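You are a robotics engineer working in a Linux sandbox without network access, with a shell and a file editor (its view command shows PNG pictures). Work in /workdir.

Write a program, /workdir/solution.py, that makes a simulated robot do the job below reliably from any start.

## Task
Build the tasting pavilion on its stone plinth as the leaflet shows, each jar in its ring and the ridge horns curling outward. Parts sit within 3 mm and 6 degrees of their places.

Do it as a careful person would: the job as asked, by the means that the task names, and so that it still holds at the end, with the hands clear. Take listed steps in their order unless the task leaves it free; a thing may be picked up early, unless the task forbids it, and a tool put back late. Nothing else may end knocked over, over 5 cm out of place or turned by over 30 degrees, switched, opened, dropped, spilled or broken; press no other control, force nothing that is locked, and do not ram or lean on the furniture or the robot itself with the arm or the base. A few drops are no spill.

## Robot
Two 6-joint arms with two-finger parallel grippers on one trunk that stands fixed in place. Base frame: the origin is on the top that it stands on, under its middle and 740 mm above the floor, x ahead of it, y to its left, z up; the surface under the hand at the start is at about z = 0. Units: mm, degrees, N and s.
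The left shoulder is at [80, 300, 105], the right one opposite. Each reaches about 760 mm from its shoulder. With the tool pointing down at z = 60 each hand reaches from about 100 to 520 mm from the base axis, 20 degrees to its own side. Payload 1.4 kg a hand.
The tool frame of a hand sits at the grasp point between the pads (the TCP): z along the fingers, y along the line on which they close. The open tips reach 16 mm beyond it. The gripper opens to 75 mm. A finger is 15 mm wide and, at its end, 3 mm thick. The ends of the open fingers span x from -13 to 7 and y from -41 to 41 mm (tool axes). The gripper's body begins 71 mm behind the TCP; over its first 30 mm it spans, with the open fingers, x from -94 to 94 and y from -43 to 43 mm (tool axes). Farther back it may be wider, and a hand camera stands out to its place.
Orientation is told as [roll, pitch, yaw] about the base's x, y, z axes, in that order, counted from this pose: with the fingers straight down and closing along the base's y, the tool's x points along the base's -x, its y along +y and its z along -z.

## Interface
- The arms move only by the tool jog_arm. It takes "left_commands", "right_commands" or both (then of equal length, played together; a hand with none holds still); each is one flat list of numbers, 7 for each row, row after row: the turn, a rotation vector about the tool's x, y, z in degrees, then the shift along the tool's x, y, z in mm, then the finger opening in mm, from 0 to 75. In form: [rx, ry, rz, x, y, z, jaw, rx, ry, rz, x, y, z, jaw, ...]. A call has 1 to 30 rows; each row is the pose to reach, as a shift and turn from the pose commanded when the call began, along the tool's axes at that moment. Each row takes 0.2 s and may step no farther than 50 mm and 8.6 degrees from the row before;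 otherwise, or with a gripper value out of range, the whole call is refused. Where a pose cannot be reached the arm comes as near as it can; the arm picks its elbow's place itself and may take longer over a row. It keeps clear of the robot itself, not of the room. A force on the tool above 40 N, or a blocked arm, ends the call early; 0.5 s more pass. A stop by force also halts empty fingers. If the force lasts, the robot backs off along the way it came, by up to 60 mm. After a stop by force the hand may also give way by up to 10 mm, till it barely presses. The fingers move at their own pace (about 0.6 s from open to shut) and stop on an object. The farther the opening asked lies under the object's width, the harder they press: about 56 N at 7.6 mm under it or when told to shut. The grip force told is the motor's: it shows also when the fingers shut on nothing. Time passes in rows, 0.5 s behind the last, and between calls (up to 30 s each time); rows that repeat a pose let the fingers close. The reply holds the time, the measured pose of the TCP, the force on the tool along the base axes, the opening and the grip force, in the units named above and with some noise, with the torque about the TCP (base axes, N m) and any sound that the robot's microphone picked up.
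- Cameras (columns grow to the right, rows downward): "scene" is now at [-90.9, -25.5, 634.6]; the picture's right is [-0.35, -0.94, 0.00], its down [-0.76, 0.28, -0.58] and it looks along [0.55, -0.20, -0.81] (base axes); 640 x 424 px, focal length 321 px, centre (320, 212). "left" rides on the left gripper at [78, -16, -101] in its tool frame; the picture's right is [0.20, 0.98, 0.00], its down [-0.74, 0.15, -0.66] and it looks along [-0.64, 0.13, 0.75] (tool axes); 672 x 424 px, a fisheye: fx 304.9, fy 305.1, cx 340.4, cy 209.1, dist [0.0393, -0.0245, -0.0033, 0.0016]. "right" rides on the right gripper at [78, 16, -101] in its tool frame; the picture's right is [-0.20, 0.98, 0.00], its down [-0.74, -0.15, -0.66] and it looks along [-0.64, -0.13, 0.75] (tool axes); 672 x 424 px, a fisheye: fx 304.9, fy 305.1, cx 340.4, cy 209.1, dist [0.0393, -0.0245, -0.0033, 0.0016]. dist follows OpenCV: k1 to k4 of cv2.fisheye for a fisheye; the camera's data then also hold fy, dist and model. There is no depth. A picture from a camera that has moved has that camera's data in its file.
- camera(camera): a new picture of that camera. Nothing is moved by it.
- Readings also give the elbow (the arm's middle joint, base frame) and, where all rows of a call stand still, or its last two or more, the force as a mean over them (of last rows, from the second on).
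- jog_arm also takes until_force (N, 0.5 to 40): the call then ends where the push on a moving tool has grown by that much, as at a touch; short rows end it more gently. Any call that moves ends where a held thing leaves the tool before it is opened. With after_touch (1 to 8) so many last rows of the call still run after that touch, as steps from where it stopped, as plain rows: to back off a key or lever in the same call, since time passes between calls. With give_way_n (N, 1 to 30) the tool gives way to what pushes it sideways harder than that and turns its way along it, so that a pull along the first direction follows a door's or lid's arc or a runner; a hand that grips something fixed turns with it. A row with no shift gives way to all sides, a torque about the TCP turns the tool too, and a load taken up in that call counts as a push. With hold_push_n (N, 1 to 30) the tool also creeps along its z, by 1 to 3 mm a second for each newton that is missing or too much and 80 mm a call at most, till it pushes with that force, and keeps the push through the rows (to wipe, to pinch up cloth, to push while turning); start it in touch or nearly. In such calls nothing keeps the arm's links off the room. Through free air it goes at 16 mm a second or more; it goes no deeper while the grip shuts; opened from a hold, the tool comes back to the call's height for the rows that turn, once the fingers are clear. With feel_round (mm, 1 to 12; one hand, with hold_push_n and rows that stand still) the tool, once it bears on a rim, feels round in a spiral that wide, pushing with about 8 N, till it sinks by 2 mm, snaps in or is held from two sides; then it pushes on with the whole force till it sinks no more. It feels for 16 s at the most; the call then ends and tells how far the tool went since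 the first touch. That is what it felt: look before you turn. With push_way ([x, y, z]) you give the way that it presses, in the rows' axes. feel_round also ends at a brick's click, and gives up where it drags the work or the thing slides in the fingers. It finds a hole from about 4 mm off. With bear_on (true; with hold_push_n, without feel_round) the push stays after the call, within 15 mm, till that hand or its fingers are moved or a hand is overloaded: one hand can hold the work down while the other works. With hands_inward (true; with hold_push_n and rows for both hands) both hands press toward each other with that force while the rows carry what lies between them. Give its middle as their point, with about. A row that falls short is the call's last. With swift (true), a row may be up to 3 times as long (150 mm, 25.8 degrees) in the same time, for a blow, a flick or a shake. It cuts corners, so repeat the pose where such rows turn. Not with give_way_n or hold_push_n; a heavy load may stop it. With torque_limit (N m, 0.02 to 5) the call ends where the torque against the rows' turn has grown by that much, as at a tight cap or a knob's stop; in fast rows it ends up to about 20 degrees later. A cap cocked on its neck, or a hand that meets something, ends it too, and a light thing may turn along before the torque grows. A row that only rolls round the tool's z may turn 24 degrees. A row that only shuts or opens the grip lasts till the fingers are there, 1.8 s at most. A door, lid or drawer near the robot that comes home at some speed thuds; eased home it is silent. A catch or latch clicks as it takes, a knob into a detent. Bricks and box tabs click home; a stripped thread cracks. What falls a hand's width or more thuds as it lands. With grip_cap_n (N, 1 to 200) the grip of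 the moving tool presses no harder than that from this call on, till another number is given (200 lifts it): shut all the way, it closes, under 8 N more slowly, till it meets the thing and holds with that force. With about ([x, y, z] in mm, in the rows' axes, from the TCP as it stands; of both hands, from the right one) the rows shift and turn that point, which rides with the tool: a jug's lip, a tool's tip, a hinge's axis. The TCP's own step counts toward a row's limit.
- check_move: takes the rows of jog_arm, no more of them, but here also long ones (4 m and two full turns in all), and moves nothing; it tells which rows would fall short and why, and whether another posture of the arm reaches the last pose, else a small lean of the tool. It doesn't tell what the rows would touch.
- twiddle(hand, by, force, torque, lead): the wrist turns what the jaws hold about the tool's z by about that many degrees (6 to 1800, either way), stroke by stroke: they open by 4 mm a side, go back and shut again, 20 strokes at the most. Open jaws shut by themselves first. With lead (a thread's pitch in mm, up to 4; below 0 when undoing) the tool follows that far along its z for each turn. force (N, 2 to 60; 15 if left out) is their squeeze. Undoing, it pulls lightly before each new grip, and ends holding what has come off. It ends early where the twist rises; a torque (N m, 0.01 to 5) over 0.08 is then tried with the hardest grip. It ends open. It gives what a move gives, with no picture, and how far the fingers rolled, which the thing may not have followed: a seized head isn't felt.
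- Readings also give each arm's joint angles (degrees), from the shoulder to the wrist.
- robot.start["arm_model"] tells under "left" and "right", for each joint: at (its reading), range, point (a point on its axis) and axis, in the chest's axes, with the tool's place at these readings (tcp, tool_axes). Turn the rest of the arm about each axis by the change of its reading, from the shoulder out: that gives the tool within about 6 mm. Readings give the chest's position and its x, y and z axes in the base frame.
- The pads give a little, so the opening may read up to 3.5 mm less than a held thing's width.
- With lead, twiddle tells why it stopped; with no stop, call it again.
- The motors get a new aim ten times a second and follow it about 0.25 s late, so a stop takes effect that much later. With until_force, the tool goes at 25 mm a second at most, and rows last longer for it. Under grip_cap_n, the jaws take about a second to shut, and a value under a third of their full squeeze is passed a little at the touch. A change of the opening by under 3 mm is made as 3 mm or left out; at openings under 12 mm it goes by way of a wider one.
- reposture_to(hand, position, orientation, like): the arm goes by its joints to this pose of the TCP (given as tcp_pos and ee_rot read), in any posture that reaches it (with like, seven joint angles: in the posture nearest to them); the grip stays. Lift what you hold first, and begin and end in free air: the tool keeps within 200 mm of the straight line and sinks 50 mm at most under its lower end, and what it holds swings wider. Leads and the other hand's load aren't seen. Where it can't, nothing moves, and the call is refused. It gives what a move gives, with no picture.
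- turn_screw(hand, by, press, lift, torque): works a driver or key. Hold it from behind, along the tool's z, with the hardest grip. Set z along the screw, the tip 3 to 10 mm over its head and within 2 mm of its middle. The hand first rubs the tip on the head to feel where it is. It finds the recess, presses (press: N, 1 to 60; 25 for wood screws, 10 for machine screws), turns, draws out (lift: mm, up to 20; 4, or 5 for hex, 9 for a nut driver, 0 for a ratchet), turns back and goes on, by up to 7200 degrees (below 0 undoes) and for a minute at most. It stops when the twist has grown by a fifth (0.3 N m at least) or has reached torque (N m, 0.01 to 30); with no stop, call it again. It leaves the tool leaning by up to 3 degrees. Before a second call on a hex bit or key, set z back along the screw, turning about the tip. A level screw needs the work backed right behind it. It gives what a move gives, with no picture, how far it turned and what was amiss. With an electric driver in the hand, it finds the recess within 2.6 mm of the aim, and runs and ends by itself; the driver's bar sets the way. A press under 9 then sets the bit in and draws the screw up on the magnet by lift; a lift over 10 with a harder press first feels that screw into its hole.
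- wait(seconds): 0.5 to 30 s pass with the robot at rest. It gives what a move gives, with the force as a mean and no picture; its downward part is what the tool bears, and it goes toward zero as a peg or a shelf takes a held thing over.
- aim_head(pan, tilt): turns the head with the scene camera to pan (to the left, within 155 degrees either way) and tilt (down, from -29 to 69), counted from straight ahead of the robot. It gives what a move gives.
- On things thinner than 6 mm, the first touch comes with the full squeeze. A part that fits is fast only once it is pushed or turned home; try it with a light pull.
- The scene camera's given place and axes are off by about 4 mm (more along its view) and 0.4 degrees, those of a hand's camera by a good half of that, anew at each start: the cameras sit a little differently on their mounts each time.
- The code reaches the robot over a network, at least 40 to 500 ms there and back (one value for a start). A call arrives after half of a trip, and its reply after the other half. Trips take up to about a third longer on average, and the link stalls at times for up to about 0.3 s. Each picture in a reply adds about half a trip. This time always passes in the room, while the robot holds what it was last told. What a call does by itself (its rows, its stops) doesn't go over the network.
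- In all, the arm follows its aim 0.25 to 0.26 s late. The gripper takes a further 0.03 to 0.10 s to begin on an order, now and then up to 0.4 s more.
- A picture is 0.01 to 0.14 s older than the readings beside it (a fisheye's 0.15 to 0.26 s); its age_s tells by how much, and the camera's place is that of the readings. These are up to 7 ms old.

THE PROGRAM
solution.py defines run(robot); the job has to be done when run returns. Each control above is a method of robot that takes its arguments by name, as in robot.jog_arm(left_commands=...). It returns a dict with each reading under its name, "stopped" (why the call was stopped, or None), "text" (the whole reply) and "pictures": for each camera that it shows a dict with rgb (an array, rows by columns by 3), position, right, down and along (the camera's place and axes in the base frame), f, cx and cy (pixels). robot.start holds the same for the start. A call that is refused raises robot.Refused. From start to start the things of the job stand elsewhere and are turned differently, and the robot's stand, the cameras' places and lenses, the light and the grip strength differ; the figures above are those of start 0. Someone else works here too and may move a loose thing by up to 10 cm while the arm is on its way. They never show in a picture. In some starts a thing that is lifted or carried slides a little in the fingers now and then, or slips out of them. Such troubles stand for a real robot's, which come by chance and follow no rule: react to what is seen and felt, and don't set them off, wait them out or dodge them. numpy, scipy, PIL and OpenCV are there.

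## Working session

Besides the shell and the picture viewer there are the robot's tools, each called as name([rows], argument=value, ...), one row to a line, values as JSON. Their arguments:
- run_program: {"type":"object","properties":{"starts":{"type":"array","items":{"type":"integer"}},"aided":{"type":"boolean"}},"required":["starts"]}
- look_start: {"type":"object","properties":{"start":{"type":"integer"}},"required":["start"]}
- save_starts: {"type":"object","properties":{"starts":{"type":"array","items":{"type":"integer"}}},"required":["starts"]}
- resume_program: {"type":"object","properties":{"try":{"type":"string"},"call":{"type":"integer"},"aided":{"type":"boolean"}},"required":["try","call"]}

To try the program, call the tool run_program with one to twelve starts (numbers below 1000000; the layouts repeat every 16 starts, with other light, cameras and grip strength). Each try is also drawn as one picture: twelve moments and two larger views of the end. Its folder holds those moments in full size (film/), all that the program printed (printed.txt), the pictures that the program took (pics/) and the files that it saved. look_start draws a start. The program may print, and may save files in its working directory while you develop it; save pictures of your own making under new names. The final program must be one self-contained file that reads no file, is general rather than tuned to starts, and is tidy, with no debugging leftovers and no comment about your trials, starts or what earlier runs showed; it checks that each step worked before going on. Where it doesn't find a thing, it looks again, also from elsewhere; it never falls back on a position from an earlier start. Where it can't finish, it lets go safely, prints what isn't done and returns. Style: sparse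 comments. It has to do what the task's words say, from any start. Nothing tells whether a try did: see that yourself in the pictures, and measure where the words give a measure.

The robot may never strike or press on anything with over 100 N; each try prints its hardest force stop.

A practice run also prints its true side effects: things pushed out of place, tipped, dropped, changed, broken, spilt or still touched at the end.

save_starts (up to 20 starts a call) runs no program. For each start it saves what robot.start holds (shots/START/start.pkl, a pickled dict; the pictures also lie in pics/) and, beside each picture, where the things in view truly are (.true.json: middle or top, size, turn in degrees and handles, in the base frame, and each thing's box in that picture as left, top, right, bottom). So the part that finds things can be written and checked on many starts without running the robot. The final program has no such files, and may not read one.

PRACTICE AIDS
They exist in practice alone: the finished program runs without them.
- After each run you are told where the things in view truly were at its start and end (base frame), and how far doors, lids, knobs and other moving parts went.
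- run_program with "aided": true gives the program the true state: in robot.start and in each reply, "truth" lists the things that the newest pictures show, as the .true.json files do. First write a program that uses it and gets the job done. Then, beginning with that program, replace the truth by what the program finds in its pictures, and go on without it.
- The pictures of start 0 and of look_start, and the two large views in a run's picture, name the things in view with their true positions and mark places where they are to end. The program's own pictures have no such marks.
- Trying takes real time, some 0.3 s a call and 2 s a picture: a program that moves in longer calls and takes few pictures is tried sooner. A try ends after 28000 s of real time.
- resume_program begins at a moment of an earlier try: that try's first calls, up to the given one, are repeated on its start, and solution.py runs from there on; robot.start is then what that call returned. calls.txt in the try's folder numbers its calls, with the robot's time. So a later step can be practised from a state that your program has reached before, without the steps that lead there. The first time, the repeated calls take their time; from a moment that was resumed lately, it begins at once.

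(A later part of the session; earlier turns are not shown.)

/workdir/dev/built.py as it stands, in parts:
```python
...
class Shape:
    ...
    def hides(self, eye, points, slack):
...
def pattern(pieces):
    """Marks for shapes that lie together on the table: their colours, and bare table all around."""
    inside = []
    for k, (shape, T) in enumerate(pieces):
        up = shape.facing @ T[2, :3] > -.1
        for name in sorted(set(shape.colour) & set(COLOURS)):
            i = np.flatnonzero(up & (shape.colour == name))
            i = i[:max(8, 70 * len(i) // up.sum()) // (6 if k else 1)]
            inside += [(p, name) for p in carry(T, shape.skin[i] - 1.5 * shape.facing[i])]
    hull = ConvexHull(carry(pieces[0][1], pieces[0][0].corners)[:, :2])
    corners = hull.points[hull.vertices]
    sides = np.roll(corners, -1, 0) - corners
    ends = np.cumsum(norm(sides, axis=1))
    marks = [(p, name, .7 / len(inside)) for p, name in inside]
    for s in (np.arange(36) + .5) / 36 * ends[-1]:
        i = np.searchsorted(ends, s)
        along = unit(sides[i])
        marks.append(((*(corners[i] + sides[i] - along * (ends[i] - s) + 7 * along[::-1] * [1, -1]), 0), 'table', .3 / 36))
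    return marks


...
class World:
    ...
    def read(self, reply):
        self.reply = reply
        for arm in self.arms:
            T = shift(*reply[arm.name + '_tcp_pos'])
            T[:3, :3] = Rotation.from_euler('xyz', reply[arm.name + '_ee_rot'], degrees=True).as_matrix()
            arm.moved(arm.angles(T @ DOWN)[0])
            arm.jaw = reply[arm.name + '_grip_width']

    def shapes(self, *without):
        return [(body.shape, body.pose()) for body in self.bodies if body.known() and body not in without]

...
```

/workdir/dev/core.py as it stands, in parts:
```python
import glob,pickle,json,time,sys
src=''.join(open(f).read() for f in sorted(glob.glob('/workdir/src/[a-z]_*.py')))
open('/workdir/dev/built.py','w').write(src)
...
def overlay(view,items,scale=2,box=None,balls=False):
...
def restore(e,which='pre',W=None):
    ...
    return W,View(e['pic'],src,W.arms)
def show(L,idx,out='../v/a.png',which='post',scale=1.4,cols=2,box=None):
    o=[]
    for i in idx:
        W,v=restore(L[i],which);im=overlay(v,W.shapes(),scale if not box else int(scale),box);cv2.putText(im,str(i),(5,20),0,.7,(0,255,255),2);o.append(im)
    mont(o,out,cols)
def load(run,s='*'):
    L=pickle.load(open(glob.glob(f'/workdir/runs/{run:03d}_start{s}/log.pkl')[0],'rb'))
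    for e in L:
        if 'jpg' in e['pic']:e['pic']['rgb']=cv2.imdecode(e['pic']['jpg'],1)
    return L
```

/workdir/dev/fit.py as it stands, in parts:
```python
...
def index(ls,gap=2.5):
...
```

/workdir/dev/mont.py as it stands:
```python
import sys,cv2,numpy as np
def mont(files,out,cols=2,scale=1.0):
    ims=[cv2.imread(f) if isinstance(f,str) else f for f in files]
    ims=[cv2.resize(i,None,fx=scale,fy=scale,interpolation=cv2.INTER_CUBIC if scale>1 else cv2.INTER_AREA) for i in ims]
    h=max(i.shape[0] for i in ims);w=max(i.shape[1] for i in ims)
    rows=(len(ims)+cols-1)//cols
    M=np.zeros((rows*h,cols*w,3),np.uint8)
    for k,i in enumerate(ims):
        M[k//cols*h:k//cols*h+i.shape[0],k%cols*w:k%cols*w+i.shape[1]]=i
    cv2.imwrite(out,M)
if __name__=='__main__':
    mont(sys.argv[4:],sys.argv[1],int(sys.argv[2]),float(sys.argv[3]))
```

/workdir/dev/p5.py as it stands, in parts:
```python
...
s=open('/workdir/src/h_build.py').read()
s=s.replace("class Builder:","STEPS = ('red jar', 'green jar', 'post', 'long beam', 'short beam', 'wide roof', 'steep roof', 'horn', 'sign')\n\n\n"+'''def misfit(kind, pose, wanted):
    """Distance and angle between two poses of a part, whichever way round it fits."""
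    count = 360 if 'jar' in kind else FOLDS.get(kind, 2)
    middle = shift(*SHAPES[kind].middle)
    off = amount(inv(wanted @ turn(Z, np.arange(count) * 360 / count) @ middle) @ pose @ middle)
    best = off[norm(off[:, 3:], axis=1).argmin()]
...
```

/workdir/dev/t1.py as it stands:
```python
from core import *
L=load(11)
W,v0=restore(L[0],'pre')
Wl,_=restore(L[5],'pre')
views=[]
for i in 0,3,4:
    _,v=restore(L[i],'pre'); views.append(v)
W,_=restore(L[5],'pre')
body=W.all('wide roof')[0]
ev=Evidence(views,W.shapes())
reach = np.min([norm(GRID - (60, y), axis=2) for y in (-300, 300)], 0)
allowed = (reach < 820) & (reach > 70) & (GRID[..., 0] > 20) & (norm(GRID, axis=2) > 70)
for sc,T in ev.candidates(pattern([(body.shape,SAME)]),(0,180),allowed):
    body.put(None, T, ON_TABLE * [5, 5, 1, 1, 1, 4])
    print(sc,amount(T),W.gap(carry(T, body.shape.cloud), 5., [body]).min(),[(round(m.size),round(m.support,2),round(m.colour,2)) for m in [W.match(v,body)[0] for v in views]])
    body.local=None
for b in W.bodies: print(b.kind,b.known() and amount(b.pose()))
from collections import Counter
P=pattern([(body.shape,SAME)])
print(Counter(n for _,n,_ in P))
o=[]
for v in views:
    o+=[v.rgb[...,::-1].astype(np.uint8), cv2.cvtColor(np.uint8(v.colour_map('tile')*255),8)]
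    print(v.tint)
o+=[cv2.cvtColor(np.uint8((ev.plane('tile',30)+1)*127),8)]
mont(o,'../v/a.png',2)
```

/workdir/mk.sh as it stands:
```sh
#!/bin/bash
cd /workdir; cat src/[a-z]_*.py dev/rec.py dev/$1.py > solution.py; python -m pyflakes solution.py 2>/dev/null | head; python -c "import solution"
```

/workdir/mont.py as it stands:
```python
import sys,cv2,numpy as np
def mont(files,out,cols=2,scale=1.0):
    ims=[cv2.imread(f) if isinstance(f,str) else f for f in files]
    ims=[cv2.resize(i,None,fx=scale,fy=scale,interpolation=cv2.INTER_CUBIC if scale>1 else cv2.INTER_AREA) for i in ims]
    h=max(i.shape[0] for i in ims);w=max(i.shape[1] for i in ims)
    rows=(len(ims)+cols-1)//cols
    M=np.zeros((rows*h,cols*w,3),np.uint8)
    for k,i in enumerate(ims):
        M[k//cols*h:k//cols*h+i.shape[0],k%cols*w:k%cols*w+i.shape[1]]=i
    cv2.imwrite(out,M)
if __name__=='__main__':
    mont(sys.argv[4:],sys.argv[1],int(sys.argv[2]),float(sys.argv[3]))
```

```bash
cd /workdir/dev && cat > ed.py <<'E'
import glob
def name(f):
    return glob.glob(f'/workdir/src/{f}*.py')[0] if len(f)==1 else '/workdir/'+f
def sub(f,a,b,n=1):
    f=name(f);s=open(f).read();assert s.count(a)>=1,(f,a);open(f,'w').write(s.replace(a,b,n))
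def cut(f,a,b,new):
    f=name(f);s=open(f).read();i=s.index(a);j=s.index(b,i) if b else len(s);open(f,'w').write(s[:i]+new+s[j:])
E
python - <<'E'
from ed import *
sub('d',"""        up = shape.facing @ T[2, :3] > -.1
""","""        sky = shape.middle + 900 * T[2, :3]
        up = (shape.facing @ T[2, :3] > -.1) & ~shape.hides(sky, shape.skin + shape.facing, .5)
""")
E
python t1.py | head -3; cd ..; ./mk.sh full; cat src/c_robot.py
```

```text
0.4304102 [ 303.   -633.      0.      0.      0.     72.97] 5.0 [(126, np.float64(0.77), np.float32(0.88)), (14, np.float64(0.79), 1.0), (70, np.float64(0.77), np.float32(0.9))]
0.35373962 [ 306.   -618.      0.      0.      0.     22.45] 5.0 [(123, np.float64(0.38), np.float32(0.7)), (0, 0.0, 0.0), (56, np.float64(0.3), np.float32(0.74))]
0.34442505 [ 288.   -612.      0.      0.      0.    176.81] 5.0 [(118, np.float64(0.65), np.float32(0.73)), (14, np.float64(0.8), 1.0), (66, np.float64(0.48), np.float32(0.85))]
# ---------------------------------------------------------------- robot model

LIMITS = np.array([[-148, 173], [-88, 118], [2, 175], [-88, 88], [2, 178], [-118, 118]], float)
MOUNTS = {'right': motion([78.4, 16, -100.9, -29.53, -36.3, 96.8]),
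          'left': motion([77.1, -17, -100.4, -34.35, -27.99, 74.7])}
FINGER = np.array([[(-68.8, 3.2, -56.6), (6.4, 3.2, -54), (6.4, 24.7, -54), (-68.8, 5.2, -56.6)],
                   [(-30.8, 1, -14), (6.2, 1, -12.7), (6.2, 7.5, -12.7), (-30.8, 3, -14)],
                   [(-6.3, -.4, 13.6), (6.1, -.4, 14), (6.1, 2.9, 14), (-6.3, 1.6, 13.6)]])
FINGERS = {1: Shape([Loft('dark', FINGER, plain=(0,))], 1.5),
           -1: Shape([Loft('dark', (FINGER * [1, -1, 1])[:, ::-1], plain=(0,))], 1.5)}
PALM = Shape([Loft('dark', [rect(112, 100, z, -44) for z in (-100, -50)])], 30)


def beads(a, b, radius, gap):
    """Spheres (x, y, z, radius) strung from a to b."""
    count = int(np.ceil(norm(np.subtract(a, b)) / gap)) + 1
    return np.c_[np.linspace(a, b, count), np.broadcast_to(np.linspace(*np.resize(radius, 2), count), count)]


def finger_beads():
    outline = [(-13, 1, 16), (-28, 1.5, -2.5), (-45, 3, -24), (-63, 4, -39), (-80, 5, -47), (-96, 6, -52)]
    lines = list(zip(outline, outline[1:])) + [((-13, 1, 16), (7, 1, 16)), ((7, 1, 16), (7, 3, -54))]
    lines += [((7, 3, 16), (7, 8, -12)), ((7, 8, -12), (7, 25, -54)), ((-3, 3, 16), (-12, 6, -12)),
              ((-12, 6, -12), (-25, 17, -54)), ((-28, 3, -12), (-55, 10, -54)), ((-3, 1, 16), (-35, 3, -54))]
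    return np.vstack([beads(a, b, 0, 6) for a, b in lines])


def hand_beads(side):
    rails = [beads((x, -33, z), (x, 33, z), 14, 14) for x in range(-87, 0, 14) for z in (-72, -86)]
    return np.vstack(rails + [beads((-85, -30, -101), (-85, 30, -101), 14, 15),
                              beads((-44, 0, -100), (-44, 0, -166), 35, 18),
                              beads((-15, 0, -121), (70, -8 * side, -121), 14, 12),
                              beads((87, -16 * side, -110), (91, -16 * side, -116), 21, 10)])


FINGER_BEADS = finger_beads()
LINK_BEADS = [beads((0, 0, 20), (18, 0, 105), (40, 50), 25),
              np.vstack([beads((0, 0, 40), (0, 0, 200), 38, 25), beads((0, 0, 225), (0, 0, 264), 60, 40)]),
              np.vstack([beads((0, 0, 15), (60, 0, 60), 60, 40), beads((60, 0, 60), (245, 0, 60), 42, 30)]),
              np.vstack([beads((45, 0, -74), (80, 0, -74), 37, 18), beads((30, 0, -15), (60, 0, -40), 36, 20)]),
              beads((0, 0, 0), (0, 0, -20), 36, 20)]
MAST = np.vstack([beads((0, 0, 15), (0, 0, 65), 58, 25), beads((0, 0, 90), (-170, 0, 620), 32, 30)])


class Filter:
    """Covariance of all estimated errors. Each member owns a slot and takes its corrections."""

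    def __init__(self):
        self.P, self.members = np.zeros((0, 0)), []

    def add(self, member, cov):
        member.filter, member.slot = self, slice(len(self.P), len(self.P) + len(cov))
        self.P = block_diag(self.P, cov)
        self.members.append(member)

    def forget(self, slot, cov, keep=0.):
        self.P[slot] *= keep
        self.P[:, slot] *= keep
        self.P[slot, slot] += (1 - keep ** 2) * cov

    def widen(self, member, block):
        J = np.zeros((6, len(self.P)))
        J[:, member.slot] = block
        return J

    def update(self, A, S, seen, information):
        B = self.P @ A.T
        change = B @ np.linalg.solve(S, seen)
        self.P = self.P - B @ information @ np.linalg.solve(np.eye(6) + S @ information, B.T)
        self.P = (self.P + self.P.T) / 2
        for member in self.members:
            member.correct(change[member.slot])


class Arm:
    """Joint angles q are the motors' own; `error` leads from them to where the arm truly is."""
    JOINTS, SAG, BASE, LENGTHS, TOOL, MOUNT, LOCAL = (
        slice(0, 6), slice(6, 9), slice(9, 14), slice(14, 16), slice(16, 19), slice(19, 25), slice(25, 31))
    DOUBT = np.array([.8, .8, 1, 2, 2, 4, .1, .15, .4, 4, 4, 2, .35, .35, .5, .5, 1.5, 1, 1.5,
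                      2, 2, 3.5, .3, .3, .3, .4, .4, .4, .15, .15, .15])

    def __init__(self, name, kalman):
        self.name, self.side = name, 1 if name == 'left' else -1
        self.error, self.limits = np.zeros(31), LIMITS.copy()
        if name == 'left':
            self.limits[0] = -LIMITS[0, ::-1]
        self.hand = hand_beads(self.side)
        self.q = self.aim = self.held = None
        self.jaw = self.opening = 75.
        self.tints = []
        kalman.add(self, np.diag(self.DOUBT ** 2))

    def correct(self, change):
        self.error = self.error + change

    def moved(self, q):
        if self.q is not None:
            keep = np.exp(-abs(q - self.q).max() / 40)
            self.error[self.LOCAL] *= keep
            self.filter.forget(slice(self.slot.stop - 6, self.slot.stop), np.diag(self.DOUBT[self.LOCAL] ** 2), keep)
        self.q = q

    def chain(self, q, base=np.zeros(5), lengths=np.zeros(2)):
        q, b, l = (np.moveaxis(np.asarray(v, float), -1, 0) for v in (q, base, lengths))
        column = shift(60 + b[0], 300 * self.side + b[1], b[2]) @ turn(X, b[3]) @ turn(Y, b[4]) @ turn(Z, q[0])
        upper = column @ shift(20, 0, 105) @ turn(Y, q[1])
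        fore = upper @ shift(0, 0, 264 + l[0]) @ turn(Y, q[2] - 90)
        wrist = fore @ shift(245 + l[1], 0, 60) @ turn(Y, q[3] - 90)
        neck = wrist @ shift(0, 0, -74) @ turn(X, 90 - q[4])
        return [column, upper, fore, wrist, neck, neck @ turn(Z, -q[5]) @ shift(-44, 0, -166.3) @ DOWN]

    def links(self, q, error=None):
        e = self.error if error is None else error
        column, upper, fore, wrist, neck, tool = self.chain(q)
        weights = ((place_of(upper) + place_of(fore)) / 2, (place_of(fore) + place_of(wrist)) / 2,
                   place_of(wrist), place_of(wrist @ shift(60, 0, -74)), place_of(tool @ shift(-40, 0, -110)))
        loads = list(zip(weights, (.015, .01, .004, .004, .008)))
        torque = np.stack([sum(w * ((p - place_of(joint)) * column[..., :3, 0]).sum(-1) for p, w in loads[k:])
                           for k, joint in enumerate((upper, fore, wrist))], -1)
        q = q + e[..., self.JOINTS]
        q[..., 1:4] += torque * e[..., self.SAG]
        out = self.chain(q, e[..., self.BASE], e[..., self.LENGTHS])
        out[5] = out[5] @ shift(*np.moveaxis(e[..., self.TOOL], -1, 0)) @ motion(e[..., self.LOCAL])
        return out

    def pose(self, q=None, error=None):
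        return self.links(self.q if q is None else q, error)[5]

    def eye(self, q=None, error=None):
        e = self.error if error is None else error
        return self.pose(q, e) @ MOUNTS[self.name] @ motion(e[..., self.MOUNT])

    def jacobian(self, which=None, q=None):
        T = (which or self.pose)(q, self.error + np.vstack([np.zeros(31), np.eye(31) * .001]))
        return self.filter.widen(self, amount(T[1:] @ inv(T[0])).T / .001)

    def doubt(self, q, body):
        """How little is known of where the tool is beside the body."""
        A = adjoint(inv(self.pose(q))) @ (self.jacobian(q=q) - body.jacobian())
        return np.sqrt(np.diag(A @ self.filter.P @ A.T) @ [1, 1, 1, 4, 4, 4])

    def angles(self, T, offsets=0.):
        """Joint angles at which the pose reads T, and the degrees left to the nearest limit."""
        z = T[..., :3, 2]
        w = place_of(T) - 44 * T[..., :3, 0] - 166.3 * z - [60, 300 * self.side, 105]
        swing = np.arctan2(w[..., 1], w[..., 0])
        c, s = np.cos(swing), np.sin(swing)
        pitch = np.arctan2(-z[..., 0] * c - z[..., 1] * s, -z[..., 2])
        lean = np.arcsin(np.clip(z[..., 1] * c - z[..., 0] * s, -1, 1))
        r, h = np.hypot(w[..., 0], w[..., 1]) - 20 + 74 * np.sin(pitch), w[..., 2] + 74 * np.cos(pitch)
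        fore = np.hypot(245, 60)
        bend = np.arccos(np.clip((r * r + h * h - 264 ** 2 - fore ** 2) / (2 * 264 * fore), -1, 1))
        shoulder = np.arctan2(r, h) - np.arctan2(fore * np.sin(bend), 264 + fore * np.cos(bend))
        elbow = bend + np.arctan2(60, 245)
        rest = inv(turn(Z, np.degrees(swing)) @ turn(Y, np.degrees(pitch)) @ turn(X, np.degrees(lean))) @ T @ DOWN
        q = np.degrees(np.stack([swing, shoulder, elbow, np.pi + pitch - shoulder - elbow, np.pi / 2 - lean,
                                 -np.arctan2(rest[..., 1, 0], rest[..., 0, 0])], -1)) - offsets
        room = np.minimum(q - self.limits[:, 0], self.limits[:, 1] - q).min(-1)
        return q, np.minimum(np.minimum(room, np.degrees(bend) - 14), 70 - abs(np.degrees(lean)))

    def solve(self, goal, rounds=2):
        """Joint angles at which the tool truly is at the goal."""
        q, room = self.angles(goal, self.error[self.JOINTS])
        for _ in range(rounds):
            q, room = self.angles(self.chain(q)[5] @ inv(self.pose(q)) @ goal)
        return q, room

    def gripper(self, opening):
        fingers = [(FINGER_BEADS + [0, opening / 2, 0, 0]) * [1, s, 1, 1] for s in (1, -1)]
        return np.vstack(fingers + [self.hand])

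    def spheres(self, q=None, opening=None):
        groups = LINK_BEADS + [self.gripper(self.jaw if opening is None else opening)]
        return [(carry(T, g[:, :3]), g[:, 3]) for T, g in zip(self.links(self.q if q is None else q), groups)]


class Head:
    DOUBT = np.array([4, 4, 7, .5, .5, .5])

    def __init__(self, kalman):
        self.name, self.given, self.error, self.tints = 'scene', SAME, np.zeros(6), []
        kalman.add(self, np.diag(self.DOUBT ** 2))

    def correct(self, change):
        self.error = self.error + change

    def eye(self):
        return self.given @ motion(self.error)

    def jacobian(self, which=None):
        return self.filter.widen(self, adjoint(self.eye()))


class Body:
    """A thing on the table, on another body or in a hand."""

    def __init__(self, kind, kalman):
        self.kind, self.shape = kind, SHAPES[kind]
        self.parent = self.local = self.grip = None
        self.depth = RACKED[kind][1] if kind in RACKED else 12
        kalman.add(self, np.zeros((6, 6)))

    def put(self, parent, local, sd, about=None):
        """Sets the pose within the parent; sd is given in the parent's frame `about`."""
        self.parent, self.local = parent, local
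        about = shift(*place_of(local)) if about is None else about
        self.filter.forget(self.slot, spread(np.array(sd), inv(local) @ about))

    def nudge(self):
        """Covariance of a push on the table, a wobble in a seat or a slide in the fingers."""
        about = SAME if isinstance(self.parent, Arm) else shift(*place_of(self.local))
        sd = ([5, 5, 0, 0, 0, 4] if self.parent is None else [5, .6, 5, 2, 9, 2] if isinstance(self.parent, Arm)
              else [1.5, 1.5, 3, 3, 3, 3])
        return spread(np.array(sd), inv(self.local) @ about)

    def correct(self, change):
        if self.local is not None:
            self.local = self.local @ motion(change)

    def pose(self):
        return self.parent.pose() @ self.local if self.parent else self.local

    def jacobian(self):
        own = self.filter.widen(self, adjoint(self.pose()))
        return own + self.parent.jacobian() if self.parent else own

    def seat(self):
        if isinstance(self.parent, Body):
            return Seat(self.parent, self.local, self.depth)
        return Seat(None, self.pose(), 12)

    def known(self):
        return self.local is not None and (not isinstance(self.parent, Body) or self.parent.known())
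```

run_program(starts=[0])

```text
start 0: the program ran to its end; ended at 876 s after 479 calls; force stops 0; side effects: none; picture: runs/012_start0/film.png
truly, at the start (base frame, mm): teak post middle [294.0, 128.0, 79.0], turned -90.0 degrees; teak post middle [295.0, 68.0, 79.0], turned -90.0 degrees; teak post middle [295.0, 8.0, 79.0], turned -90.0 degrees; teak post middle [295.0, -52.0, 79.0], turned -90.0 degrees; jam tasting jar middle [503.0, -306.0, 32.0], turned 1.0 degrees; choco tasting jar middle [581.0, -364.0, 32.0], turned -53.0 degrees; long beam middle [403.0, 8.0, 6.0], turned -90.0 degrees; long beam middle [149.0, 156.0, 6.0], turned 92.0 degrees; short beam middle [479.0, 34.0, 6.0], turned 86.0 degrees; short beam middle [400.0, -119.0, 6.0], turned 5.0 degrees; wide roof middle [297.0, -621.0, 31.0], turned 168.0 degrees; steep roof middle [562.0, -542.0, 37.0], turned 64.0 degrees; ridge horn middle [245.0, -13.0, 27.0], turned -90.0 degrees; ridge horn middle [245.0, -68.0, 27.0], turned -90.0 degrees; tasting sign middle [242.0, 98.0, 35.0], turned -90.0 degrees; stone plinth middle [307.0, -300.0, 21.0], turned -90.0 degrees
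truly, at the end (base frame, mm): teak post middle [271.0, -229.0, 89.0], turned -180.0 degrees; teak post middle [272.0, -369.0, 89.0], turned -179.0 degrees; teak post middle [367.0, -229.0, 89.0], turned -180.0 degrees; teak post middle [368.0, -369.0, 89.0], turned -179.0 degrees; jam tasting jar middle [319.0, -272.0, 52.0], turned 21.0 degrees; choco tasting jar middle [320.0, -326.0, 52.0], turned -52.0 degrees; long beam middle [272.0, -299.0, 141.0], turned 90.0 degrees; short beam middle [321.0, -370.0, 153.0], turned 0.0 degrees; wide roof middle [320.0, -300.0, 168.0], turned -90.0 degrees; steep roof middle [321.0, -299.0, 224.0], turned 90.0 degrees; ridge horn middle [294.0, -578.0, 5.0], turned 90.0 degrees; ridge horn middle [244.0, -68.0, 27.0], turned -90.0 degrees; tasting sign middle [241.0, 97.0, 35.0], turned -90.0 degrees; stone plinth middle [307.0, -299.0, 21.0], turned -90.0 degrees
5 n453 scene 
  route r1:0@[247.  -8.] r1:0@[ 380. -560.] r16:4@[ 380. -560.] r16:6@[ 325. -276.]
    look 166 n456 right horn(20,0.75,0.97,0.4)
    look 167 n458 right horn(33,0.67,0.98,1.2)
    look 168 n460 right horn(37,0.71,0.96,0.4)
    look 169 n464 right horn(35,0.62,0.70,1.9)
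  took horn 7.4 in hand [-0.44 -0.14 -0.55  0.47 -1.56  0.64]
  route - r*:0@[ 300. -600.] r17:5@[ 300. -600.] r17:5@[ 325. -276.]
    look 170 n467 right horn(36,0.70,0.58,0.8)
    look 171 n469 right horn(36,0.66,0.58,0.6)
      off h16.0: side 1.28 up 15.81
      off h5.0: side 0.82 up 6.13
      off h0.0: side 0.32 up 0.85
      off h0.0: side 0.18 up 0.65
      off h0.0: side 0.37 up 0.55
  release (np.float64(0.37023631878405167), np.float64(0.5490962183727746)) [0.8, -0.7, 4.4]
    look 172 n477 right horn!(43,0.31,0.37,4.1)
    look 173 n478 scene horn!(0,0.00,0.00,0.0)
the horn does not show where it was put; trying again
    look 174 n479 scene 
Traceback (most recent call last):
  File "solution.py", line 1699, in fill
    self.give(body, give, wary)
    ~~~~~~~~~^^^^^^^^^^^^^^^^^^
  File "solution.py", line 1649, in give
    self.release(body, hold)
    ~~~~~~~~~~~~^^^^^^^^^^^^
  File "solution.py", line 1774, in g
    r = f(s, *a, **k)
  File "solution.py", line 1664, in release
    raise Missing(f'the {body.kind} does not show where it was put')
<run_path>.Missing: the horn does not show where it was put

During handling of the above exception, another exception occurred:

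Traceback (most recent call last):
  File "solution.py", line 1810, in run
    B.build()
    ~~~~~~~^^
  File "solution.py", line 1730, in build
    self.fill(kind, goal)
    ~~~~~~~~~^^^^^^^^^^^^
  File "solution.py", line 1774, in g
    r = f(s, *a, **k)
  File "solution.py", line 1713, in fill
    self.regain(body, place_of(body.pose()))
    ~~~~~~~~~~~^^^^^^^^^^^^^^^^^^^^^^^^^^^^^
  File "solution.py", line 1521, in regain
    if not self.search(body, near, 160.) and not self.search(body, near, 900.):
           ~~~~~~~~~~~^^^^^^^^^^^^^^^^^^
  File "solution.py", line 1508, in search
    if self.world.find(body, views, near, within):
       ~~~~~~~~~~~~~~~^^^^^^^^^^^^^^^^^^^^^^^^^^^
  File "solution.py", line 1774, in g
    r = f(s, *a, **k)
  File "solution.py", line 1037, in find
    for rest, period in rests(body.kind):
                        ~~~~~^^^^^^^^^^^
  File "solution.py", line 1062, in rests
    return [(SAME, PERIODS[kind])]
                   ~~~~~~~^^^^^^
KeyError: 'horn'
```

View /workdir/runs/012_start0/film.png

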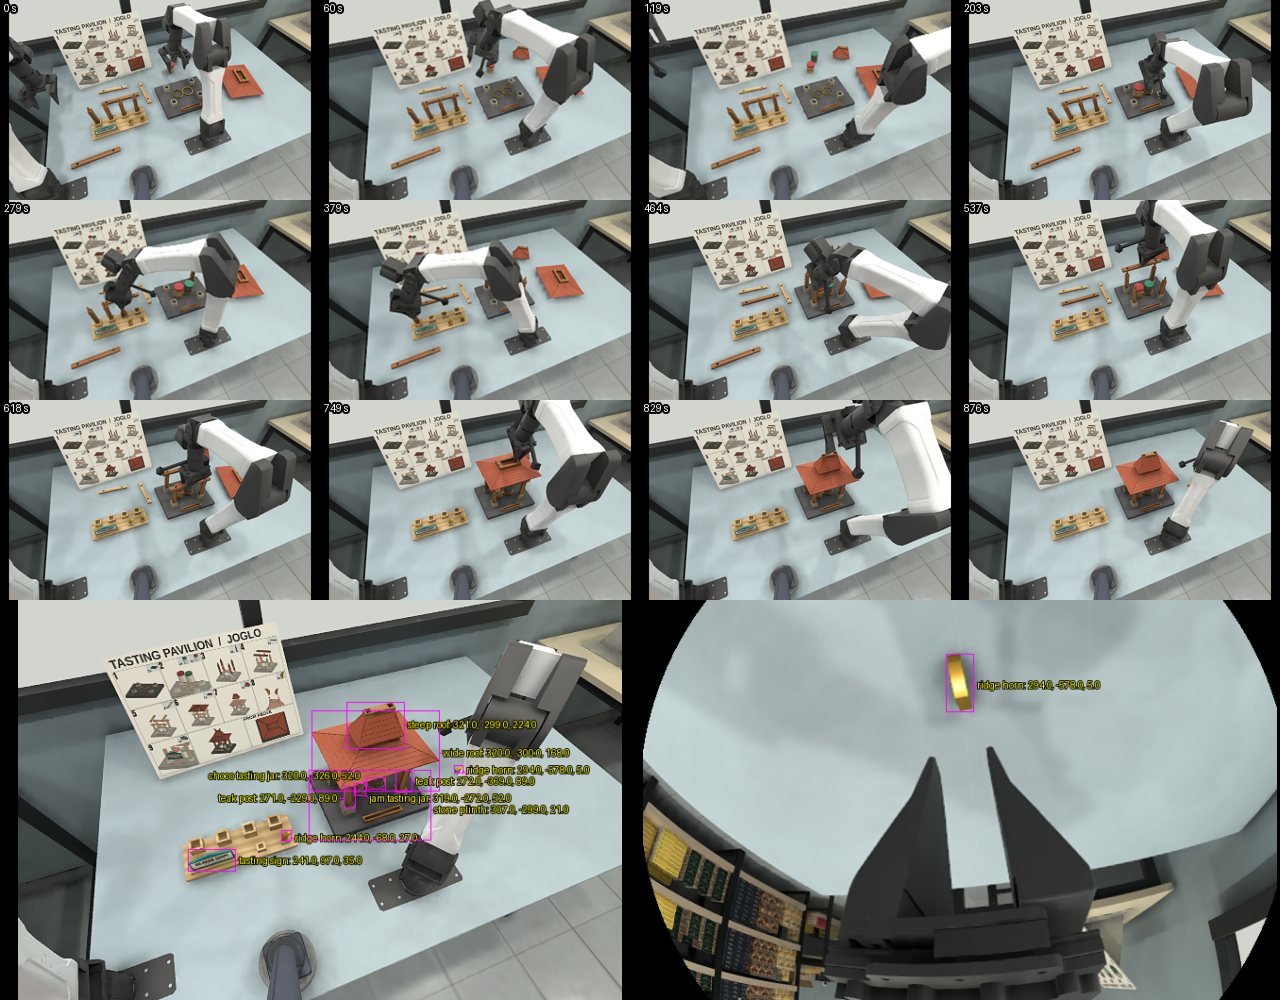

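```bash
cd /workdir && grep -v "look\|  off " runs/012_start0/printed.txt | sed 's/np.float64//g' | head -110 | cut -c1-170; ls runs/012_start0
```

```text
== red jar n41 t126 real91
no checkpoint Can't pickle <class '<run_path>.Builder'>: import of module '<run_path>' failed
  route r2:0@[ 507. -307.] r2:0@[ 324. -274.]
  took red jar 43.0 in hand [ 1.22  0.09 -0.33  0.15  0.51 -0.17]
  route - r*:0@[ 324. -274.]
    doubt 0.23
  release ((0.6555939995044026), (0.14862661088231655)) [0.4, 0.4, 1.4]
  put red jar [ 0.37  0.46  0.09 -0.16 -0.26  0.63]
== green jar n68 t168 real132
no checkpoint Can't pickle <class '<run_path>.Builder'>: import of module '<run_path>' failed
  route r2:0@[ 585. -365.] r2:0@[ 324. -328.]
  took green jar 42.8 in hand [-0.88  0.02  6.59  0.05  0.51  0.08]
  route - r*:0@[ 324. -328.]
    doubt 0.27
  release ((1.1542018832197802), (-0.023889515609419123)) [0.4, -0.1, -0.5]
  put green jar [ 0.49  0.21  0.1   0.03 -0.06  0.16]
== post n100 t218 real180
no checkpoint Can't pickle <class '<run_path>.Builder'>: import of module '<run_path>' failed
  route r8:1@[298. -53.] r8:0@[ 372. -371.]
  took post 15.1 in hand [-0.33  0.04 -0.19  0.25 -0.89 -0.15]
  route - r*:0@[ 372. -371.]
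    doubt 0.22
  release ((0.877740394641893), (0.3120061906263578)) [-0.2, -1.3, 2.2]
  put post [ 0.07 -0.26  0.07  0.05 -0.05 -1.37]
== post n127 t264 real230
no checkpoint Can't pickle <class '<run_path>.Builder'>: import of module '<run_path>' failed
  route r8:1@[297.   6.] r8:0@[ 371. -231.]
  took post 15.1 in hand [-0.09  0.07 -0.74 -0.34  1.64  0.25]
  route - r*:0@[ 371. -231.]
    doubt 0.28
  release ((0.3644898835461701), (-0.023426885390722817)) [0.7, 0.0, 6.2]
  put post [-0.07 -0.12  0.03 -0.23 -0.04 -2.  ]
== post n153 t308 real279
no checkpoint Can't pickle <class '<run_path>.Builder'>: import of module '<run_path>' failed
  route r8:0@[297.  66.] r8:0@[ 276. -371.]
  took post 15.1 in hand [ 2.69  0.15  5.85 -0.28 -0.49  0.44]
  route - r*:0@[ 276. -371.]
    doubt 0.22
  release ((1.1872166549741539), (0.357164799936323)) [0.8, -1.4, 2.8]
  put post [ 0.28 -0.07  0.01  0.07 -0.11 -0.62]
== post n184 t359 real332
no checkpoint Can't pickle <class '<run_path>.Builder'>: import of module '<run_path>' failed
  route r8:0@[296. 126.] r8:0@[ 275. -231.]
  took post 15.1 in hand [ 6.17  0.54  4.66  1.38 -2.02  2.29]
  route - r*:0@[ 275. -231.]
    doubt 0.24
the post slid in the fingers; trying again
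  route - r*:0@[ 275. -231.]
    doubt 0.28
the post did not go in; trying again
  route - r*:0@[ 275. -231.]
the post did not go in; trying again
  route - r*:0@[ 275. -231.]
  release ((0.357025664403145), (0.2699164809591023)) [0.9, 1.0, 6.1]
  put post [ 0.09  0.05  0.03 -0.04 -0.21 -0.24]
== long beam n257 t497 real498
no checkpoint Can't pickle <class '<run_path>.Builder'>: import of module '<run_path>' failed
  route r24:0@[150. 154.] r24:6l6@[ 372. -300.]
  took long beam 16.6 in hand [1.4  0.43 5.63 1.27 1.21 0.27]
  route - r*:6l6@[ 372. -300.]
    doubt 0.16
  release ((1.0316526926598244), (1.398663480347764)) [-0.7, 0.2, 4.6]
  put long beam [-0.48  0.03 -0.04  0.07 -0.1  -0.12]
== long beam n292 t556 real552
no checkpoint Can't pickle <class '<run_path>.Builder'>: import of module '<run_path>' failed
  route r31:2@[405.   8.] r31:8l6@[ 276. -301.]
  took long beam 16.9 in hand [-0.68  0.17  1.34  1.61  0.93 -0.33]
  route - r*:6l6@[ 276. -301.]
    doubt 0.37
  release ((0.9353671814436916), (0.10801084836807265)) [-1.5, 0.0, 2.3]
  put long beam [-0.38 -0.37 -0.02  0.12 -0.41  0.02]
== short beam n327 t618 real611
no checkpoint Can't pickle <class '<run_path>.Builder'>: import of module '<run_path>' failed
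  route r18:1@[ 403. -119.] r18:1@[ 325. -370.]
   NOTE 329 jog_arm None ["right hand out of reach, approached as far as the arm can: row 22 (row 22: the arm can't take that pose from this posture; short by 25.0 mm and
the arm fell short; trying again
  route r18:1@[ 403. -119.] r18:1@[ 325. -370.]
  took short beam 16.9 in hand [-0.86 -0.12 -0.43 -0.11  0.03  0.31]
  route - r*:1@[ 325. -370.]
    doubt 0.17
  release ((1.403659007766709), (-0.393528388771377)) [-0.8, -0.5, -0.6]
  put short beam [-0.79 -0.44  0.08 -0.04  1.16  0.12]
== short beam n355 t668 real661
no checkpoint Can't pickle <class '<run_path>.Builder'>: import of module '<run_path>' failed
  route r19:2@[481.  34.] r19:2@[ 324. -230.]
  took short beam 16.7 in hand [ 0.69 -0.01  5.02 -0.15  0.08  0.09]
  route - r*:0@[ 324. -230.]
    doubt 0.20
  release ((0.6058005480365731), (-0.2276281774626886)) [0.6, -0.3, 0.2]
  put short beam [ 0.25  0.    0.1  -0.03 -0.89 -0.21]
== wide roof n388 t721 real710
no checkpoint Can't pickle <class '<run_path>.Builder'>: import of module '<run_path>' failed
  route r4:1@[ 304. -621.] r4:1@[ 324. -300.]
  took wide roof 14.8 in hand [ 0.51 -0.77  0.43  0.31 -0.21  0.09]
  route - r*:1@[ 324. -300.]
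    doubt 0.35
  release ((1.2563088616958402), (0.802234793954496)) [0.8, 0.2, 1.7]
  put wide roof [-0.    0.15  0.04  0.02 -0.04 -0.09]
== steep roof n415 t762 real755
no checkpoint Can't pickle <class '<run_path>.Builder'>: import of module '<run_path>' failed
  route r2:0@[ 569. -541.] r2:1@[ 325. -300.]
  took steep roof 63.2 in hand [-1.04  0.02  4.65  0.29  0.29 -0.13]
  route - r*:0@[ 325. -300.]
    doubt 0.25
  release ((0.8884146535447122), (-0.3178500056072504)) [0.7, 0.5, 0.4]
  put steep roof [-0.2  -0.25 -0.09  0.07  0.17  0.23]
== horn n452 t828 real815
no checkpoint Can't pickle <class '<run_path>.Builder'>: import of module '<run_path>' failed
  route r1:0@[247.  -8.] r1:0@[ 380. -560.] r16:4@[ 380. -560.] r16:6@[ 325. -276.]
  took horn 7.4 in hand [-0.44 -0.14 -0.55  0.47 -1.56  0.64]
calls.txt
ck_100.pkl
ck_127.pkl
ck_153.pkl
ck_184.pkl
ck_257.pkl
ck_292.pkl
ck_327.pkl
ck_355.pkl
ck_388.pkl
ck_41.pkl
ck_415.pkl
ck_452.pkl
ck_68.pkl
film
film.png
log.pkl
pics
printed.txt
solution.py
```

```bash
cd /workdir/dev && cat all6.sh g6.py g5.py; sed -n '/== post n184/,/== long beam n257/p' ../runs/012_start0/printed.txt | cut -c1-200; grep NOTE ../runs/012_start0/printed.txt; sed -n 325,332p ../runs/012_start0/calls.txt | cut -c1-250
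```

```text
export OMP_NUM_THREADS=1
python -c "import core"; (python u6.py $1 0 1 2 3 4 5 6 7 & (sleep 1; python u6.py $1 8 9 10 11 12 13 14 15); wait) 2>&1 | sort -n
from g5 import *
import built
TIL=(-60,-50,-40,-30,-15,0,15,28,40,50)
built.GRIPS['sign'][:]=[Grip((0, y, z if z else above(22, tilt)), 90, tilt, 5, 6, 0) for y in (-32,-16,0,16,32) for tilt in TIL for z in (0,)]
for s in map(int,sys.argv[1:]):
    W,P=upto(s,'sign');b=W.all('sign')[0]
    print(s,place_of(W.plinth.pose()),amount(b.pose()))
    nm=lambda h:f"{h.arm.name[0]}{(-32,-16,0,16,32)[h.number//10]}/{TIL[h.number%10]}{'f'*int(h.fold[0,0]<0)}"
    print(' here',' '.join(nm(h) for h in sorted(P.holds(b,[seat_of(b)]),key=lambda h:(h.arm.name,h.number)) if P.check(b,h)))
    for lean in (0,4,7,10,14,18):
        g=Seat(W.plinth, shift(-82.5, 0, SLAB), 8, (lean,), 2)
        print(' lean',lean,' '.join(nm(h)+f'({h.cost-lean/3:.0f})' for h in sorted(P.holds(b,[g]),key=lambda h:(h.arm.name,h.number)) if P.check(b,h)))
from u6 import *
def culprit(P,arm,q,opening,body):
    W=P.world;out=[]
    names=['col','upper','fore','wrist','neck','hand']
    for nm,(c,r) in zip(names,arm.spheres(q,opening)):
        if nm=='col':continue
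        for b in W.bodies:
            if b is not body and b.known():
                d=b.shape.distance(carry(inv(b.pose()),c),r+20)-r;out.append((d.min(),nm+('F' if r[d.argmin()]==0 else '')+'-'+b.kind.replace(' ','')))
        out.append(((c[:,2]-r).min(),nm+'-table'));out.append(((W.wall()-c[:,0]-r).min(),nm+'-wall'))
        out.append(((cdist(c,MAST[:,:3])-MAST[:,3]-r[:,None]).min()-12,nm+'-mast'))
    d,n=min(out);c=P.clearance(arm,q,opening,[body])[0]
    return f'{c:.1f}({n if d<c+1 else "self"})'
def why(P,body,h):
    saved=body.parent,body.local;body.parent,body.local=None,h.seat.pose()
    arm=h.arm;tools=np.array([h.last(),*h.tool(np.linspace(0,h.seat.depth+HOVER+RUN_UP,4))]);q,room=arm.solve(tools)
    c=P.clearance(arm,q,h.grip.opening,[body],within=10.);i=c.argmin();s=culprit(P,arm,q[i],h.grip.opening,body)
    body.parent,body.local=saved;P.check(body,h)
    return f'{desc(h,body)} room{room.min():.0f}@{room.argmin()} {s}@{i}'
def upto(s,last):
    W=setup(s);P=Planner(W)
    for kind in KINDS:
        if kind==last:break
        for b,g in zip(W.all(kind),goals(W,kind)):b.put(g.parent,g.local,IN_SEAT)
    return W,P
if __name__=='__main__':
  kind=sys.argv[1].replace('_',' ')
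  for s in map(int,sys.argv[2:]):
    W,P=upto(s,kind);b=W.all(kind)[0]
    print(s,place_of(W.plinth.pose()),amount(b.pose()))
    for name,seat in [('here',b.seat())]+[('goal',g) for g in goals(W,kind)]:
        H=P.holds(b,[seat],[(a,g) for a in W.arms for g in GRIPS[kind]])
        print(' ',name,'; '.join(why(P,b,h) for hs in H.values() for h in hs if h.lean in(0,20))[:2500])
== post n184 t359 real332
no checkpoint Can't pickle <class '<run_path>.Builder'>: import of module '<run_path>' failed
    look 72 n185 scene 
  route r8:0@[296. 126.] r8:0@[ 275. -231.]
    look 73 n187 right post(112,0.74,0.95,0.9)
    look 74 n189 right post(142,0.69,0.96,1.5)
    look 75 n191 right post(154,0.68,0.93,1.1)
    look 76 n201 right post(147,0.67,0.91,1.9)
  took post 15.1 in hand [ 6.17  0.54  4.66  1.38 -2.02  2.29]
  route - r*:0@[ 275. -231.]
    look 77 n203 right plin(172,0.72,0.96,2.1) post(148,0.70,0.89,1.4)
    look 78 n205 right plin(428,0.74,0.91,1.5) post(148,0.66,0.91,2.7)
    look 79 n207 scene plin(217,0.77,0.93,0.2) post(21,0.71,0.95,0.9)
    look 80 n208 right plin(472,0.74,0.96,1.2) post(147,0.67,0.91,2.4)
    doubt 0.24
      off h26.0: side 0.76 up 24.92
      off h26.0: side 0.57 up 25.81
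      off h26.0: side 0.39 up 26.31
      off h15.0: side 0.54 up 16.31
      off h0.0: side 1.13 up 9.04
      off h0.0: side 2.81 up 4.34
    look 81 n215 right plin(589,0.43,0.91,2.8) post(122,0.71,0.91,0.8)
      off h0.0: side 3.25 up 4.46
the post slid in the fingers; trying again
  route - r*:0@[ 275. -231.]
    look 82 n217 right plin(545,0.71,0.95,5.5) post(126,0.68,0.91,3.4)
    look 83 n219 right plin(356,0.72,0.96,3.0) post(148,0.68,0.88,2.5)
    look 84 n221 scene plin(212,0.77,0.94,1.1) post(17,0.59,0.98,1.0)
    look 85 n222 right plin(450,0.73,0.96,2.1) post(149,0.68,0.90,2.8)
    doubt 0.28
      off h26.0: side 4.06 up 24.29
      off h26.0: side 0.48 up 25.77
      off h15.0: side 1.33 up 22.44
      off h0.0: side 1.32 up 22.44
the post did not go in; trying again
  route - r*:0@[ 275. -231.]
    look 86 n226 right plin(436,0.72,0.96,2.6) post(149,0.64,0.90,1.8)
    look 87 n228 right plin(390,0.71,0.94,1.9) post(149,0.67,0.89,2.2)
    look 88 n230 scene plin(213,0.77,0.95,1.1) post(17,0.58,0.97,0.8)
    look 89 n231 right plin(448,0.72,0.95,3.4) post(149,0.65,0.89,1.6)
    look 90 n234 left plin(530,0.70,0.96,3.5) post(98,0.70,0.96,1.6)
      off h26.0: side 4.20 up 26.02
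      off h26.0: side 0.10 up 26.50
      off h15.0: side 0.33 up 19.69
      off h0.0: side 0.33 up 19.69
the post did not go in; trying again
  route - r*:0@[ 275. -231.]
    look 91 n240 right plin(457,0.73,0.93,1.8) post(145,0.69,0.91,2.0)
    look 92 n242 right plin(426,0.73,0.95,2.9) post(145,0.69,0.90,1.0)
    look 93 n244 scene plin(215,0.77,0.95,1.0) post(20,0.65,0.94,0.1)
    look 94 n245 right plin(468,0.73,0.97,2.4) post(146,0.69,0.90,0.7)
    look 95 n248 left plin(546,0.70,0.98,1.9) post(98,0.69,0.96,1.4)
      off h26.0: side 1.33 up 27.64
      off h26.0: side 0.39 up 25.92
      off h15.0: side 0.66 up 15.61
      off h0.0: side 0.26 up 0.29
      off h0.0: side 0.26 up 0.29
    look 96 n254 right plin(625,0.73,0.99,2.6) post(118,0.68,0.88,0.7)
      off h0.0: side 0.36 up 0.27
      off h0.0: side 0.36 up 0.27
  release (np.float64(0.357025664403145), np.float64(0.2699164809591023)) [0.9, 1.0, 6.1]
    look 97 n257 right post(142,0.72,0.90,0.7)
  put post [ 0.09  0.05  0.03 -0.04 -0.21 -0.24]
== long beam n257 t497 real498
   NOTE 329 jog_arm None ["right hand out of reach, approached as far as the arm can: row 22 (row 22: the arm can't take that pose from this posture; short by 25.0 mm and 4.0 degrees)", "right joints allow a turn about the tool's z of: [20.0, -30.0]"]
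325 613.8 s jog_arm
326 617.5 s jog_arm
327 617.6 s camera
328 618.2 s camera
329 624.1 s jog_arm
330 624.2 s camera
331 629.0 s jog_arm
332 629.1 s camera
```

```bash
cd /workdir/dev && cat u6.py && cat > t2.py <<'E'
from core import *
import sys
L=load(int(sys.argv[1]),sys.argv[2])
idx=[int(a) for a in sys.argv[3:]]
o=[]
for i in idx:
    W,v=restore(L[i],'post');im=overlay(v,W.shapes(),2,(170,60,500,330) if v.fisheye else (250,40,580,310));cv2.putText(im,str(i),(5,20),0,.7,(0,255,255),2);o.append(im)
mont(o,'../v/a.png',2 if len(o)<5 else 3)
E
python t2.py 12 0 75 76 80 81
```

```text
from core import *
class R:pass
LEAF={0:(651,0,2),1:(655,-25,0),2:(655,60,0),3:(600,-20,0),4:(648,75,-4),5:(666,72,0),6:(617,168,0),7:(663,-30,-2),8:(648,-54,1),9:(600,45,2),10:(660,69,0),11:(485,132,-2),12:(660,60,0),13:(657,-45,0),14:(609,117,0),15:(660,60,0)}
def setup(s):
    r=R();r.start=pickle.load(open(f'../shots/{s}/start.pkl','rb'));W=World(r);used=[]
    for k,T in truth(s):
        b=[b for b in W.all(k) if b not in used][0];used.append(b)
        if not b.parent:b.put(None,T,ON_TABLE)
    if s in(6,11):W.plinth.put(None,shift(307,-200) if s==6 else shift(257,-250),ON_TABLE)
    W.leaflet.put(None,shift(*LEAF[s][:2])@turn(Z,LEAF[s][2]),ON_TABLE)
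    W.table[:]=(GRID[...,1]<300)&(GRID[...,1]>-720)&(GRID[...,0]<680)
    for a in W.arms:a.q=PARKS[a.name]
    return W
def desc(h,b):
    return f'{h.arm.name[0]}{GRIPS[b.kind].index(h.grip)}:{h.cost:.0f}'+(f'l{h.lean}' if h.lean else '')
KINDS=('red jar','green jar','post','long beam','short beam','wide roof','steep roof','horn','sign')
if __name__=='__main__':
  for s in map(int,sys.argv[2:]):
    W=setup(s);P=Planner(W);out=[];t0=time.time()
    for kind in KINDS:
        todo=W.all(kind);G=goals(W,kind)
        for b,g in zip(todo,G):
            t=time.time()
            try:
              if sys.argv[1]=='all' or kind.split()[0] in sys.argv[1]:
                legs=P.route(b,[g]);out.append(f'{kind}: '+' '.join(desc(h,b) for h in legs)+f' ({time.time()-t:.0f}s)'*(time.time()-t>2))
            except Trouble as e:out.append(f'{kind}: FAIL')
            b.put(g.parent,g.local,IN_SEAT)
    print(s,round(time.time()-t0),'; '.join(out),flush=True)
```

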